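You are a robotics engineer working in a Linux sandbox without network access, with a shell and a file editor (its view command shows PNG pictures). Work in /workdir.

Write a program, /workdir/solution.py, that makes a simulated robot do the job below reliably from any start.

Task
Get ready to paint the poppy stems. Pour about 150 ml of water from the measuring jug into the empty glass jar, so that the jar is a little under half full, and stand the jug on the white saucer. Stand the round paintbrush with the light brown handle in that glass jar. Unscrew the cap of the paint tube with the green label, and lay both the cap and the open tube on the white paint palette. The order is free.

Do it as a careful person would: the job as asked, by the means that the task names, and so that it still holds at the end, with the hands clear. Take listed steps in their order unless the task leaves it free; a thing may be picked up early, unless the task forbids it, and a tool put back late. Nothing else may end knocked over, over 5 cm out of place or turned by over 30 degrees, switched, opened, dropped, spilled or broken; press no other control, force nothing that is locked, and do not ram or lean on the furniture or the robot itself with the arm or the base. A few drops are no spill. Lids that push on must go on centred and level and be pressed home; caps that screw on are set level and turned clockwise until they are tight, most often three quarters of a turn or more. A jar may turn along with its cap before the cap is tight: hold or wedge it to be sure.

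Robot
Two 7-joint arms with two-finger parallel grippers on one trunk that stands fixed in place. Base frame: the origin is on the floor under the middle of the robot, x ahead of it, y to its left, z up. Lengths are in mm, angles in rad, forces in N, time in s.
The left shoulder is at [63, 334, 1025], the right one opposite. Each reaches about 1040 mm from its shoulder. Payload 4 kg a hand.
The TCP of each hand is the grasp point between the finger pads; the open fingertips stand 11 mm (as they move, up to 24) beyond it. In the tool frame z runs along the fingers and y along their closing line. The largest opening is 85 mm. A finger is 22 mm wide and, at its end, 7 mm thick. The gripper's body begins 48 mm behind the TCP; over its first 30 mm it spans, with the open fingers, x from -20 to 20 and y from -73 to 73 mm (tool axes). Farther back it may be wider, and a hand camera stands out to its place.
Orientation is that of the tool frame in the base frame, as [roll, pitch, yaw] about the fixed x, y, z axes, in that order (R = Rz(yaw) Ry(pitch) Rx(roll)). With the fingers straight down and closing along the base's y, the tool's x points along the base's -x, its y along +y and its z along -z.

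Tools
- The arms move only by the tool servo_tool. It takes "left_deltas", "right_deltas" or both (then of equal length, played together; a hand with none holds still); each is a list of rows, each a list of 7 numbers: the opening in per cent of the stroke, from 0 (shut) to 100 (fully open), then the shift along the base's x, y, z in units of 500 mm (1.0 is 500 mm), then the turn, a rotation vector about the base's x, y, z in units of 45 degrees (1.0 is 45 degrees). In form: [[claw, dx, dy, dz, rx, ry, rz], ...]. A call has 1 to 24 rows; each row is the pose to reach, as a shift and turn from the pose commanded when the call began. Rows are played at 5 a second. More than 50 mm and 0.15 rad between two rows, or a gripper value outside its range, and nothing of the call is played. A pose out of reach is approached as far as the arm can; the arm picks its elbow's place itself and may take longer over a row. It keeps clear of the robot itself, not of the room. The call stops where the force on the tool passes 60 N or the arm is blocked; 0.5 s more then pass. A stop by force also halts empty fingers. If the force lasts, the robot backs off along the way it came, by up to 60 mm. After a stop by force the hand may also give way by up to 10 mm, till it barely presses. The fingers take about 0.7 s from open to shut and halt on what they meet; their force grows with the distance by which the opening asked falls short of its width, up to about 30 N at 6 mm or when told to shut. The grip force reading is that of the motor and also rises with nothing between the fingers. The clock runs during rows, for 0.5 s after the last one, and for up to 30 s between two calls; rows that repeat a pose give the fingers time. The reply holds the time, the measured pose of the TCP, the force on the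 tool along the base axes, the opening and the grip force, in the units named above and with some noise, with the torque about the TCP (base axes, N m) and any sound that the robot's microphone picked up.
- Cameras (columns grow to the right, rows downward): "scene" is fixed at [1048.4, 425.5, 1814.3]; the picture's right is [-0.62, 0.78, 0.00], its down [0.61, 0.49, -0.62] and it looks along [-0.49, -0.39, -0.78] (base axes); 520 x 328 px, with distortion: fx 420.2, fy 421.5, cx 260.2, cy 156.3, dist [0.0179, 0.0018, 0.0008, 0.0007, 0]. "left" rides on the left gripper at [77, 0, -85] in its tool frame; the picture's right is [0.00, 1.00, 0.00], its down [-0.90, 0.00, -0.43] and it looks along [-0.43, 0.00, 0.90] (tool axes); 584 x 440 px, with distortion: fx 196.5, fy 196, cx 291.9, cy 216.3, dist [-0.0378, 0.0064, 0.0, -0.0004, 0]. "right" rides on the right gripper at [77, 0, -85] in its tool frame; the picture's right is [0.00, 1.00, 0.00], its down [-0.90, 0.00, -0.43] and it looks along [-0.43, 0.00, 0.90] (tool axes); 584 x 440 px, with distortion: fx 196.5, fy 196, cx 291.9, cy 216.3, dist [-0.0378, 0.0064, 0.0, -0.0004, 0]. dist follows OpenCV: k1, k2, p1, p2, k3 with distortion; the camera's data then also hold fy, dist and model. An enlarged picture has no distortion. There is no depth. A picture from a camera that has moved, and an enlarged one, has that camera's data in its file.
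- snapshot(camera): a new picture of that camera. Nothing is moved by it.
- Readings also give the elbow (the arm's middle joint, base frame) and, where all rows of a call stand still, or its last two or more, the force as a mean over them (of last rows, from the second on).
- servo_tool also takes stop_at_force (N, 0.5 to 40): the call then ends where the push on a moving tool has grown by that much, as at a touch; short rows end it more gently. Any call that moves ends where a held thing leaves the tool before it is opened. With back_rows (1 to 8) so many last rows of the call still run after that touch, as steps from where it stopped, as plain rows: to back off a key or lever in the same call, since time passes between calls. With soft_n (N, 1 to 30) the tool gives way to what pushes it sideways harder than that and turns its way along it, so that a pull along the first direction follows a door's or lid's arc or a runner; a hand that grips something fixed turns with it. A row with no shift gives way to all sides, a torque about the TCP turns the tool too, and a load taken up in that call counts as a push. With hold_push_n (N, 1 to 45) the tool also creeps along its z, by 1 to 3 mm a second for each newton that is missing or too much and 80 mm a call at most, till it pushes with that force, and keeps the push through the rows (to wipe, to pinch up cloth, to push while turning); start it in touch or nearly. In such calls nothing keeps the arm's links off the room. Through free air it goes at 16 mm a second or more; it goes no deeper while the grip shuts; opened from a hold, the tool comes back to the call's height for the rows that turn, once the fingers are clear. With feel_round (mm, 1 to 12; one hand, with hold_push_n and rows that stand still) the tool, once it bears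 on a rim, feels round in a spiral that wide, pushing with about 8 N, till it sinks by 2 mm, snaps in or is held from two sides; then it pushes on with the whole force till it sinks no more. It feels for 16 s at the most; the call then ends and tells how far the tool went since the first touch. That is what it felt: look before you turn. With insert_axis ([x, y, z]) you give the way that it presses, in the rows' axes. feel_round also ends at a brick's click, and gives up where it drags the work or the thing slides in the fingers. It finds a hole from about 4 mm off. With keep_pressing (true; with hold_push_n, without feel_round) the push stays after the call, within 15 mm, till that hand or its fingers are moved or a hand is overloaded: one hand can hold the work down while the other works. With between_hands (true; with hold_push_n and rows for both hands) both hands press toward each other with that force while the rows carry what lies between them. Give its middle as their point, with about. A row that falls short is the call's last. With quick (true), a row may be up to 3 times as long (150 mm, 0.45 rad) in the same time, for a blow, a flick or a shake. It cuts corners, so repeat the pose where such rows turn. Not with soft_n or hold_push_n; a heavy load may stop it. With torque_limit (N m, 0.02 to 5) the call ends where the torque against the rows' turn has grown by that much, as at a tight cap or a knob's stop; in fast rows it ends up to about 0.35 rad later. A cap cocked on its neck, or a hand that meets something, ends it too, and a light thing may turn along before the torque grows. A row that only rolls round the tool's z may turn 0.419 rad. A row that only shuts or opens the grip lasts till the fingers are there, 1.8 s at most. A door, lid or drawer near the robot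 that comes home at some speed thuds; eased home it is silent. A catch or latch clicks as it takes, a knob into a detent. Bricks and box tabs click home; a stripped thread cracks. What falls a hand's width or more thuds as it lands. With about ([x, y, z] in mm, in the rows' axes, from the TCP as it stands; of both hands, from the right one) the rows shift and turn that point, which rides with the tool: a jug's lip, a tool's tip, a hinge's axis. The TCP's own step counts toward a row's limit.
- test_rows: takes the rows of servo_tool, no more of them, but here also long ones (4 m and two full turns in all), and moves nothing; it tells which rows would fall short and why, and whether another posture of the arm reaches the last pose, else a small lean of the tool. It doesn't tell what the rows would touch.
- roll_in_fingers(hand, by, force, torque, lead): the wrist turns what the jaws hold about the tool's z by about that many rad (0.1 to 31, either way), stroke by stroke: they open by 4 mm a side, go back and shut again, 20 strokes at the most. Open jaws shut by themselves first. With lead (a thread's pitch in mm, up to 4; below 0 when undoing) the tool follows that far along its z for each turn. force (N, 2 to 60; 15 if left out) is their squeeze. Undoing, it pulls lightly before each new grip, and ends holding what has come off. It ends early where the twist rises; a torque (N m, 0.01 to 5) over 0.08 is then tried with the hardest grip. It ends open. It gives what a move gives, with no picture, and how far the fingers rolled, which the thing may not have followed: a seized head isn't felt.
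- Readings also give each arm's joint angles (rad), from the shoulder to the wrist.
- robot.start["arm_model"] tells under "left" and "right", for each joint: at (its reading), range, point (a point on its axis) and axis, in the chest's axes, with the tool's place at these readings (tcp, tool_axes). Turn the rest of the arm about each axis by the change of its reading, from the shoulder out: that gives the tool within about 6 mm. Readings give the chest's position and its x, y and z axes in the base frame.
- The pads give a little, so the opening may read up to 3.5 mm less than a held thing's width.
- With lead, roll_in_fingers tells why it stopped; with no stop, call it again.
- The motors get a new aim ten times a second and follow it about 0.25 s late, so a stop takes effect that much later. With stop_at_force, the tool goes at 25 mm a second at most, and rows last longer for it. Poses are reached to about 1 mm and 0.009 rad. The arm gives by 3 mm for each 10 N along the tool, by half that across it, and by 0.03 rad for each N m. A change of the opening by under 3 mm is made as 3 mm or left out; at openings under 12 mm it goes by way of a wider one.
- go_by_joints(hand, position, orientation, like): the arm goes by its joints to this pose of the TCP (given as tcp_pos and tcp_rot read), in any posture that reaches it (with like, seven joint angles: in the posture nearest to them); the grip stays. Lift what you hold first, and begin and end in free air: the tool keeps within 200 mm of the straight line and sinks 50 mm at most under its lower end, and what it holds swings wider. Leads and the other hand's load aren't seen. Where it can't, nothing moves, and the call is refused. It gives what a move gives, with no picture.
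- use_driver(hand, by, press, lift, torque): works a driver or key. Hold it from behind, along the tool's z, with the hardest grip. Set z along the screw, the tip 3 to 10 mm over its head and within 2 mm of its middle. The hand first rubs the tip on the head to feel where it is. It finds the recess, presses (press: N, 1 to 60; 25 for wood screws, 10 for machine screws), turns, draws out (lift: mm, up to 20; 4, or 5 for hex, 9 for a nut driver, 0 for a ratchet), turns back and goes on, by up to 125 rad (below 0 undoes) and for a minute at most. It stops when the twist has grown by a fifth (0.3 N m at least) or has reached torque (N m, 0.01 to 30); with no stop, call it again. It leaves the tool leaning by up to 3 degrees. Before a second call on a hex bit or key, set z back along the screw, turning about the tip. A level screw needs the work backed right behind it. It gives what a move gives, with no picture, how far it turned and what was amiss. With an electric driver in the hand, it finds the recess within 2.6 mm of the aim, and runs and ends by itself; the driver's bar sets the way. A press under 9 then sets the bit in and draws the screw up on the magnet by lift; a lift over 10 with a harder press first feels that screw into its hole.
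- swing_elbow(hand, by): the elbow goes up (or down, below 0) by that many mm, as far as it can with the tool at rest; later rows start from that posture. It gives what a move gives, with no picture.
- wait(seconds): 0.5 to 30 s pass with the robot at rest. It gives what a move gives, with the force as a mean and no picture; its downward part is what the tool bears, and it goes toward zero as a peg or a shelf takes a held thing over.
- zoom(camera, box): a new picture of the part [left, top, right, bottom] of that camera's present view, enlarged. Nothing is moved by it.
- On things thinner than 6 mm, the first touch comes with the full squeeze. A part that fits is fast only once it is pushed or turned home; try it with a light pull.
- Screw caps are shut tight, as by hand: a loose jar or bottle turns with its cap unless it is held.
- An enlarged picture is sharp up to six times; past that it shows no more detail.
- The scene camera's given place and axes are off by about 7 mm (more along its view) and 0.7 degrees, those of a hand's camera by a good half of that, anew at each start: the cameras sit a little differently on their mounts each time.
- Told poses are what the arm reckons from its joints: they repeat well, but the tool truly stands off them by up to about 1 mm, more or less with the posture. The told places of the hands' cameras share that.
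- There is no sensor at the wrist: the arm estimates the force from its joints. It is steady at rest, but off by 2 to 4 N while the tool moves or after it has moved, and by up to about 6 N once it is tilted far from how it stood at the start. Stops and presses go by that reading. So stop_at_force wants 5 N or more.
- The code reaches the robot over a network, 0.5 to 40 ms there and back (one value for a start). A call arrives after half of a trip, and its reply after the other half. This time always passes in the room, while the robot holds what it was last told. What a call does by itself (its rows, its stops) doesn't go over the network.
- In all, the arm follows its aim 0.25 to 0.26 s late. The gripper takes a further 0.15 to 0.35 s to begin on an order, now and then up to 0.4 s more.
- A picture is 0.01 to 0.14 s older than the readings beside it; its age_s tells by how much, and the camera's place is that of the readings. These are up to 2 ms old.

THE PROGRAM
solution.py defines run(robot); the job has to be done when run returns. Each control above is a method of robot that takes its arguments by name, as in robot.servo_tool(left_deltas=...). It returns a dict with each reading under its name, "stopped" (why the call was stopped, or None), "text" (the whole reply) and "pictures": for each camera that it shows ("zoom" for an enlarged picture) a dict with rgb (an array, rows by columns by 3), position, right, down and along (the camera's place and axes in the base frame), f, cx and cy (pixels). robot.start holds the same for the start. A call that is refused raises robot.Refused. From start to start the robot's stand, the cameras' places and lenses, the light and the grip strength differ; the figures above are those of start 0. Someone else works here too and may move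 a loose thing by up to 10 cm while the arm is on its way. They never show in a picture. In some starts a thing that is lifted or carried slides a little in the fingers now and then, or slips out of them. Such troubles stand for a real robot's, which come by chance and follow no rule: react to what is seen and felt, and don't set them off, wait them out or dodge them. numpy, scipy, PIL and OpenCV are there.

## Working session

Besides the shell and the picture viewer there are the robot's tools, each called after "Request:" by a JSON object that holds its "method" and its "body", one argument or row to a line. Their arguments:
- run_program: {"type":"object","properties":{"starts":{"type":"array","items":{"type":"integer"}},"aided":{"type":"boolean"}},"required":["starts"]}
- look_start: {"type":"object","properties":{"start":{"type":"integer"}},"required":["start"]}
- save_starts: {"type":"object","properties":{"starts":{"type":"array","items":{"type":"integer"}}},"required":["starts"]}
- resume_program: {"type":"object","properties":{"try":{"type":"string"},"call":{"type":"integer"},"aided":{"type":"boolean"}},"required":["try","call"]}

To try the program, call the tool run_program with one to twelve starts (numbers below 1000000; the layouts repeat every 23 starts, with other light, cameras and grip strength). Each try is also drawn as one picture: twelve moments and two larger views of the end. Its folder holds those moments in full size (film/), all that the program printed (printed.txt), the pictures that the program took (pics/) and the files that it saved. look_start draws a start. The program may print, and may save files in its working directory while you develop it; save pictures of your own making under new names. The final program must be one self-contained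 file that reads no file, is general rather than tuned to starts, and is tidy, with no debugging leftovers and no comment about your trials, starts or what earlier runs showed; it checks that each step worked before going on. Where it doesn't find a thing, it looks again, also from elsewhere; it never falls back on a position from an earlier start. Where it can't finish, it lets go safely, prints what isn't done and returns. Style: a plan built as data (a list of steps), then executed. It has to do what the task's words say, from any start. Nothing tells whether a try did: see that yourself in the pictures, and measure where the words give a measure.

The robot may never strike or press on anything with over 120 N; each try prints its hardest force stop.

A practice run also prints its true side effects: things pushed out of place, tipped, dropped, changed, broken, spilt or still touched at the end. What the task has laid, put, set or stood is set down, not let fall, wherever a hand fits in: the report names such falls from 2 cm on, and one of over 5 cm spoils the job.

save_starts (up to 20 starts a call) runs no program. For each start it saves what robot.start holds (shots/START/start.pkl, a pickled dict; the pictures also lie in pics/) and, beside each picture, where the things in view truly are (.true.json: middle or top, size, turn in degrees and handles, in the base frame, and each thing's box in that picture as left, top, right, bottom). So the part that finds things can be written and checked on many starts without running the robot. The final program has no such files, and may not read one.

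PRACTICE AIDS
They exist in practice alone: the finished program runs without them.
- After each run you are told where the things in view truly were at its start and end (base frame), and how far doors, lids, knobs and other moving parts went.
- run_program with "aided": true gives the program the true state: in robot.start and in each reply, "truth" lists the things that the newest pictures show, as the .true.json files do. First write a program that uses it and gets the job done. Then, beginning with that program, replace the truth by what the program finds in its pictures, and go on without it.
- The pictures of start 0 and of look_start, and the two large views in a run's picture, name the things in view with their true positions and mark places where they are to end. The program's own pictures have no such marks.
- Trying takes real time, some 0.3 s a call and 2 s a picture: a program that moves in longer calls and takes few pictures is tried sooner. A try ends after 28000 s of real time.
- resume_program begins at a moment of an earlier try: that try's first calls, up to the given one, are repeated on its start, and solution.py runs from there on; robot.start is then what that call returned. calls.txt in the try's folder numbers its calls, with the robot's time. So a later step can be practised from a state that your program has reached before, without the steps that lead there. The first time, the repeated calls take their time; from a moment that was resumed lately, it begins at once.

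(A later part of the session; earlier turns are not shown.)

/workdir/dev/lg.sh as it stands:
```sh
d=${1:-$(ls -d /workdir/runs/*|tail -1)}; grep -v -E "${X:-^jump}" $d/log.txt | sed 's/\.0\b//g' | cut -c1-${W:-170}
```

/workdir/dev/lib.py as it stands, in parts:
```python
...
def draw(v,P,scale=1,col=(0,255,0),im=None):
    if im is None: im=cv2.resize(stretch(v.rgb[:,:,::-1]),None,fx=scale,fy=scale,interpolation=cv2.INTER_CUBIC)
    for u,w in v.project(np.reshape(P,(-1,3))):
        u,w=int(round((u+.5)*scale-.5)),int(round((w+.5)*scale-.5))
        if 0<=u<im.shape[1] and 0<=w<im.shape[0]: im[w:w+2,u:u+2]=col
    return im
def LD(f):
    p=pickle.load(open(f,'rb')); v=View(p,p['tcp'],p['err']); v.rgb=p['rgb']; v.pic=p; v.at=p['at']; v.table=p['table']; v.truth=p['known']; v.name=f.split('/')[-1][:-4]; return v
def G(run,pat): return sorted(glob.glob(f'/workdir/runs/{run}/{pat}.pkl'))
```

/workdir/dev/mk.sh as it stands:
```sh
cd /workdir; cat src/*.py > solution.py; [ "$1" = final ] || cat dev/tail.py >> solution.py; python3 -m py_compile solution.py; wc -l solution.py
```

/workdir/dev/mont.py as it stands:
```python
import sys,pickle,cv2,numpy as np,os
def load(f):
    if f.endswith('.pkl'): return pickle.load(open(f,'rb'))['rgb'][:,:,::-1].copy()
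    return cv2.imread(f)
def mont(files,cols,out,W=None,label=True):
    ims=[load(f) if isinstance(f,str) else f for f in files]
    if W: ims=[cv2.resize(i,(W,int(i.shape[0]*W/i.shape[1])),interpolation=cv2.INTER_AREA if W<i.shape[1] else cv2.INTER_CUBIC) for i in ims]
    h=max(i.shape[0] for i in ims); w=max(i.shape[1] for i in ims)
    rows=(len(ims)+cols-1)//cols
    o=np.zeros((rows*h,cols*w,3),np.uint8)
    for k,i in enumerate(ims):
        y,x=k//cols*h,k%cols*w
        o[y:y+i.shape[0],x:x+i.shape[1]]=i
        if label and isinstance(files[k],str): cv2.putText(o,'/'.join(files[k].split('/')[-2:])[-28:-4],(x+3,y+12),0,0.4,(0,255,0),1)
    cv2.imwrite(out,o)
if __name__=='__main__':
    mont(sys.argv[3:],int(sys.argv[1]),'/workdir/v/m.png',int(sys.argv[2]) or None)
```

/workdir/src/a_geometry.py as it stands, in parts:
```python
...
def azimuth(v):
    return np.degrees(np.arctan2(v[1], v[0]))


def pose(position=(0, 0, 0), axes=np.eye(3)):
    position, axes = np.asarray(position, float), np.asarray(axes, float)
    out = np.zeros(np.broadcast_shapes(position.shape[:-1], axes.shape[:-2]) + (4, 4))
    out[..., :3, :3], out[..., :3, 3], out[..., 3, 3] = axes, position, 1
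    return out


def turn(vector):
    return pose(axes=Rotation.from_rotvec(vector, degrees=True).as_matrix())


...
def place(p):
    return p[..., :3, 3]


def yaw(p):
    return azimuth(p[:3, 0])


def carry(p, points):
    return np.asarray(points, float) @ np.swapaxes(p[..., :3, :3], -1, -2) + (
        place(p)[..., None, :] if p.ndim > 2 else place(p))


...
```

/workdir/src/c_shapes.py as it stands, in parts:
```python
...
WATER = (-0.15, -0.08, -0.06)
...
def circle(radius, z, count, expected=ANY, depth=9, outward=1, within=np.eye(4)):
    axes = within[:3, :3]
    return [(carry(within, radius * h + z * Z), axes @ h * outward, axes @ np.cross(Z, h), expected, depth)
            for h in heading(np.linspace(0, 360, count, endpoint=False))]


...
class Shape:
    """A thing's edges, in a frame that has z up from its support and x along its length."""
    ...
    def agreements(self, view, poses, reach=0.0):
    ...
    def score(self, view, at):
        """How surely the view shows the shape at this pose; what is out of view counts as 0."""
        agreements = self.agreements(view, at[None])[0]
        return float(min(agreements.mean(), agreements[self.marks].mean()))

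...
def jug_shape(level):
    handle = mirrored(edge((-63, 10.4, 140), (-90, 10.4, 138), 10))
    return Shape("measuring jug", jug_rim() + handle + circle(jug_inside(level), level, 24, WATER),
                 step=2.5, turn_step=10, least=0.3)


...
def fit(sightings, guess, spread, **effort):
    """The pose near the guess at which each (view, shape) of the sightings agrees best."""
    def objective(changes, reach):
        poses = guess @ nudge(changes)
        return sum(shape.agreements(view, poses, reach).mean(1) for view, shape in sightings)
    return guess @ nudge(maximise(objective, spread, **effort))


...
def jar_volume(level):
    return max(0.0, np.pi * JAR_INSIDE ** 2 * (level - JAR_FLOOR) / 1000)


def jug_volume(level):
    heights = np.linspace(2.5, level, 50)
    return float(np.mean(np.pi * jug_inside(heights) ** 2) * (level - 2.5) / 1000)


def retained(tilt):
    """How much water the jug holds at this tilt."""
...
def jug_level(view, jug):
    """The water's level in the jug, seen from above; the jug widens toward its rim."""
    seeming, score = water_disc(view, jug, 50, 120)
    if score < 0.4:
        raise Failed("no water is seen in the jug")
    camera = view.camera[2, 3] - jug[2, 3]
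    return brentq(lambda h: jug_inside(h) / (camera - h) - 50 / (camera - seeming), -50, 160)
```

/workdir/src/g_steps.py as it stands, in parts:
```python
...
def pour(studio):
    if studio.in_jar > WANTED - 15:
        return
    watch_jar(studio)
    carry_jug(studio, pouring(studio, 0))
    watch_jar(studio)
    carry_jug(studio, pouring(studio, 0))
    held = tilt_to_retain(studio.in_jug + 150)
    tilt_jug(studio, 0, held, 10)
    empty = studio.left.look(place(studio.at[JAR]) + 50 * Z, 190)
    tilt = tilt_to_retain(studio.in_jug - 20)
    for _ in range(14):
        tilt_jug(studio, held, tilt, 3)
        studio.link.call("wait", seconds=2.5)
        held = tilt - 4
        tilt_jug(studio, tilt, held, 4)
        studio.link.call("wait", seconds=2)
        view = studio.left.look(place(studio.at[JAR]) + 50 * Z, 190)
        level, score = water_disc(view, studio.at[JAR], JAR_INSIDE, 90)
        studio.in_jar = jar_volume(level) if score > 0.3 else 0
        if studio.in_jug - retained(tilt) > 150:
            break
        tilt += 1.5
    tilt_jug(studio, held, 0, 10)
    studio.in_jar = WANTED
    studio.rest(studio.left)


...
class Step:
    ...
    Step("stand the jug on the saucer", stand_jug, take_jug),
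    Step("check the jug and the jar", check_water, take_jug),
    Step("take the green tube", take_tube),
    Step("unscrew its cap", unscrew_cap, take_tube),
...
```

View /workdir/v/m.png

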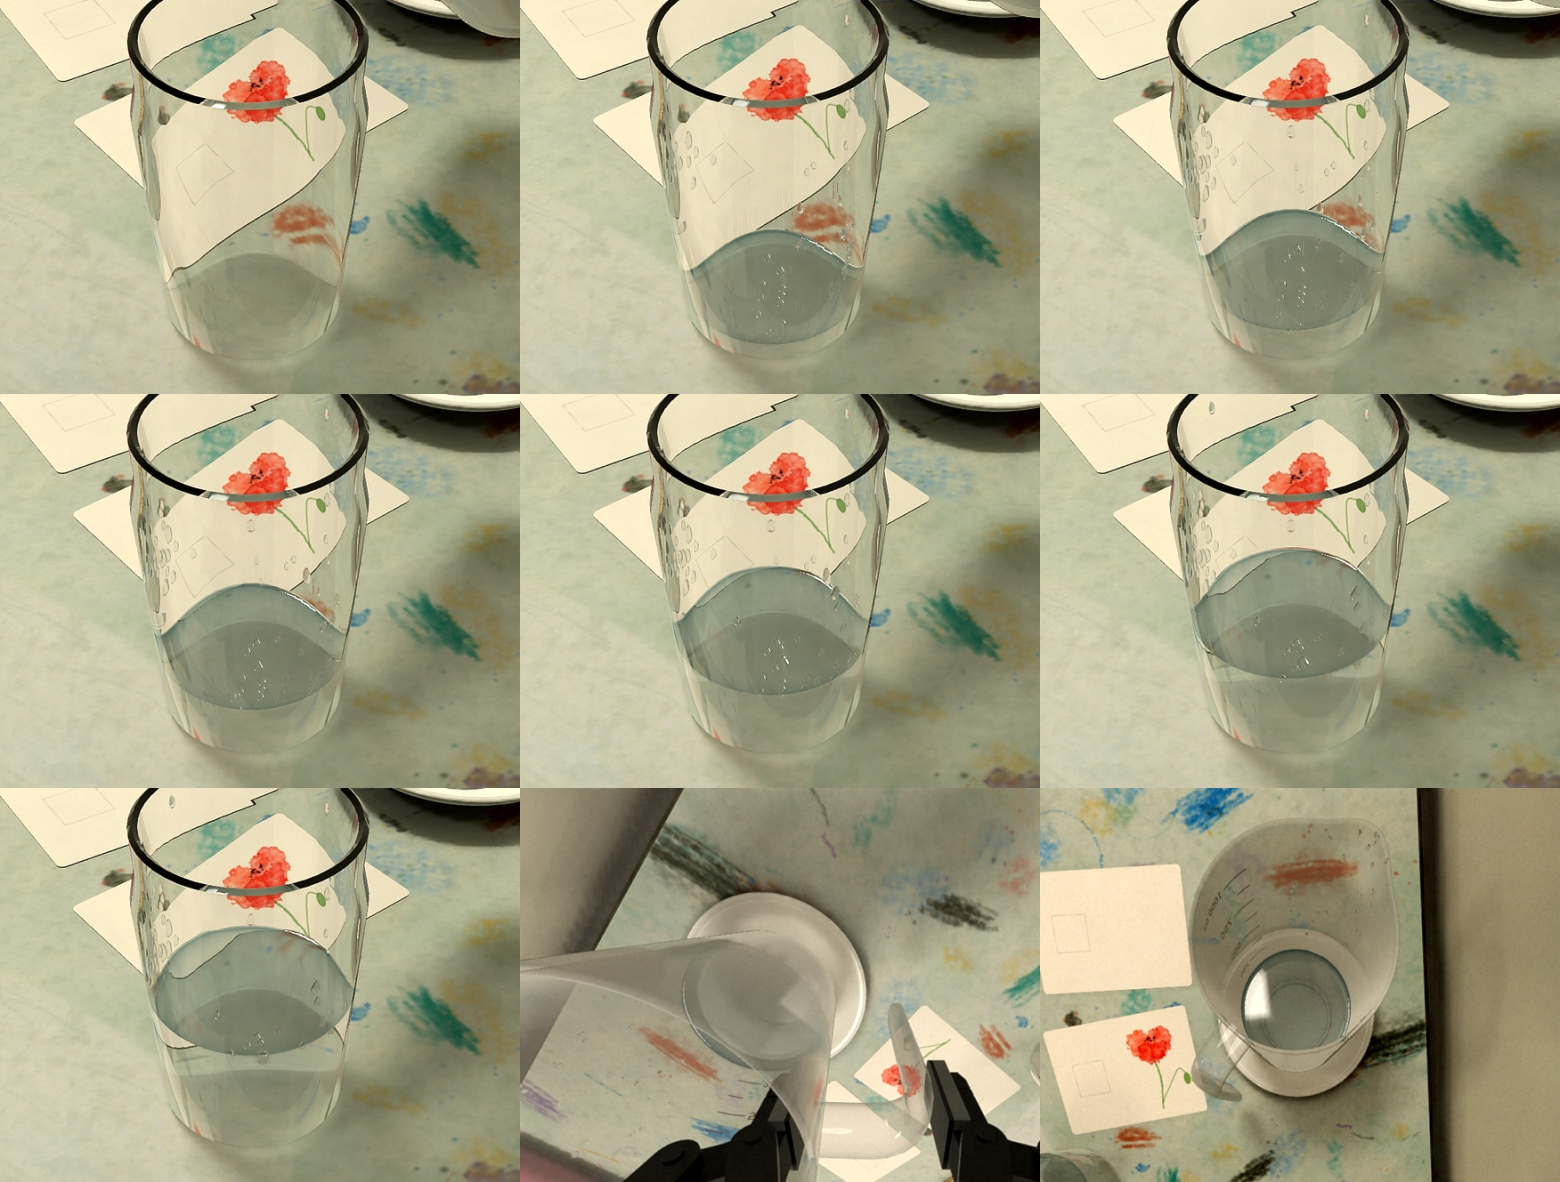

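```bash
cd /workdir; cat > dev/f3.py <<'E'
exec(open('/workdir/dev/lib.py').read())
def level(v,J):
    az=azimuth(place(v.camera)-place(J))
    S=Shape("w",circle(35,0,120,WATER,within=turn((az-48)*Z))[:33])
    zs=np.arange(2,95,0.5)
    sc=S.agreements(v,pose(place(J)+zs[:,None]*Z),1.2).mean(1)
    sm=np.convolve(sc,np.ones(5)/5,'same')
    k=sm.argmax(); far=abs(zs-zs[k])>5
    return zs[k],round(float(sm[k]),2),round(float(sm[far].max()),2),zs[far][sm[far].argmax()]
for f in G('016_start9','01[89]*')+G('016_start9','02[0-4]*'):
    v=LD(f); r=level(v,v.at['glass jar']); print(v.name,r,jar_volume(r[0]))
v=LD(G('016_start9','026*')[0]); J=v.at['measuring jug']; print(place(J),yaw(J))
J=pose([779,-409,762])@turn(-45*Z)
lv=jug_level(v,J); print(lv,jug_volume(lv),jug_volume(48.9)-jug_volume(lv))
S=jug_shape(lv); F=fit([(v,S)],J,(3,3,2,2,2,3)); print(S.score(v,F),place(F),yaw(F),F[:3,2])
cv2.imwrite('v/m.png',draw(v,carry(F,S.points),1.5))
E
python3 dev/f3.py
```

```text
018_pour_l (np.float64(16.5), 0.04, 0.01, np.float64(11.0)) 51.9540885087412
019_pour_l (np.float64(10.5), 0.51, 0.03, np.float64(20.0)) 28.863382504856226
020_pour_l (np.float64(19.0), 0.5, 0.1, np.float64(12.5)) 61.575216010359945
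021_pour_l (np.float64(27.0), 0.53, 0.1, np.float64(11.0)) 92.36282401553993
022_pour_l (np.float64(34.5), 0.53, 0.1, np.float64(10.5)) 121.22620652039613
023_pour_l (np.float64(42.5), 0.46, 0.11, np.float64(11.0)) 152.0138145255761
024_pour_l (np.float64(50.5), 0.46, 0.11, np.float64(12.0)) 182.8014225307561
[ 780.45 -410.9   762.79] -45.020116627764324
25.622632710463186 170.63649099823184 182.04398154440221
0.41536852717399597 [ 782.34 -410.54  757.65] -45.28430274333176 [-0.02 -0.01  1.  ]
```

```bash
cd /workdir; python3 - <<'E'
p='src/g_steps.py'; s=open(p).read()
s=s.replace('''    Step("check the jug and the jar", check_water, take_jug),\n''','')
s=s.replace("        tilt += 1.5\n","        tilt += 2.75\n").replace("retained(tilt) > 150","retained(tilt) > 120")
open(p,'w').write(s)
E
bash dev/mk.sh
```

```text
1154 solution.py
```

Request:
{"method": "run_program", "body": {
  "starts": [11],
  "aided": true
}}

```text
start 11: the program ran to its end; ended at 125 s after 44 calls; force stops 0; side effects: jug is still touched; picture: runs/017_start11/film.png
truly, at the start (base frame, mm): measuring jug middle [530.0, -295.0, 822.0], turned -90.0 degrees; glass jar middle [590.0, -160.0, 802.0], turned -90.0 degrees; saucer middle [730.0, -410.0, 760.0], turned -90.0 degrees; round paintbrush middle [528.0, -26.0, 769.0], turned 168.0 degrees; sap green paint tube middle [461.0, -143.0, 757.0], turned 1.0 degrees; paint palette middle [467.0, 366.0, 765.0], turned -84.0 degrees; poppy page middle [539.0, 69.0, 765.0], turned to -0.0 degrees (shut 0.0, open 160.0); sketchbook middle [533.0, 80.0, 761.0], turned -61.0 degrees; tube cap middle [460.0, -104.0, 759.0], turned 1.0 degrees
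truly, at the end (base frame, mm): measuring jug middle [531.0, -297.0, 856.0], turned -90.0 degrees; glass jar middle [590.0, -160.0, 802.0], turned -90.0 degrees; saucer middle [730.0, -410.0, 760.0], turned -90.0 degrees; round paintbrush middle [528.0, -26.0, 769.0], turned 168.0 degrees; sap green paint tube middle [461.0, -143.0, 757.0], turned 1.0 degrees; paint palette middle [467.0, 366.0, 765.0], turned -84.0 degrees; tube cap middle [460.0, -104.0, 759.0], turned 1.0 degrees; poppy page middle [539.0, 69.0, 765.0], turned to -0.0 degrees (shut 0.0, open 160.0); sketchbook middle [533.0, 80.0, 761.0], turned -61.0 degrees; poppy study card middle [700.0, -230.0, 750.0], turned -86.0 degrees; orange paint tube middle [737.0, 105.0, 754.0], turned -82.0 degrees; blank watercolour card middle [830.0, -240.0, 750.0], turned -93.0 degrees; deep yellow paint tube middle [757.0, 77.0, 755.0], turned -75.0 degrees; lemon yellow paint tube middle [752.0, 94.0, 757.0], turned -80.0 degrees; violet paint tube middle [712.0, 175.0, 760.0], turned 6.0 degrees; zinc white paint tube middle [733.0, 158.0, 759.0], turned -174.0 degrees
truly, parts that move: poppy page turns from 0 (shut) to 160 (open) degrees: -0 at the start, -0 to -0 on the way, -0 at the end; bamboo slats turns from 62 (shut) to 0 (open) degrees: 62.3 at the start, 62.3 to 62.3 on the way, 62.3 at the end; bamboo slats turns from 115 (shut) to 0 (open) degrees: 115.5 at the start, 115.5 to 115.5 on the way, 115.5 at the end; bamboo slats turns from 30 (shut) to 0 (open) degrees: 2.3 at the start, 2.3 to 2.3 on the way, 2.3 at the end; bamboo slats turns from 30 (shut) to 0 (open) degrees: -0 at the start, -0 to -0 on the way, -0 at the end; bamboo slats turns from 62 (shut) to 0 (open) degrees: 62.3 at the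 start, 62.3 to 62.3 on the way, 62.3 at the end
pour 150 ml into the jar: the jar is not in view
```

```bash
cd /workdir; bash dev/lg.sh
```

```text
look_round 0 cpu 0
take_jug 72.2 cpu 26
  see 010_take_jug_r saucer True 0.72 err [ 1.4 -1.2  1.5] 0
  see 011_take_jug_r glass jar True 0.78 err [1.8 0.3 1.5] 0
  see 012_take_jug_r measuring jug True 0.48 err [-1.2 -0.1  1.5] -0.2
  disc 012_take_jug_r 52 0.73
  see 013_take_jug_r measuring jug True 0.47 err [-1.1  1.2  1.5] -0
  grip right 0 48.8 41.6
  inhand 111.5 g jug [0, -62, 54] z 857 -90 1 gap 48.8 41.3
pour 111.5 cpu 27
  see 014_pour_l glass jar False 0.31 err [-2.4 -3.3  1.5] 0
  see 016_pour_l glass jar False 0.3 err [-2.5 -3.7  1.5] 0
  see 018_pour_l glass jar False 0.3 err [-2.6 -3.7  1.5] 0
FAILED the jar is not in view
```

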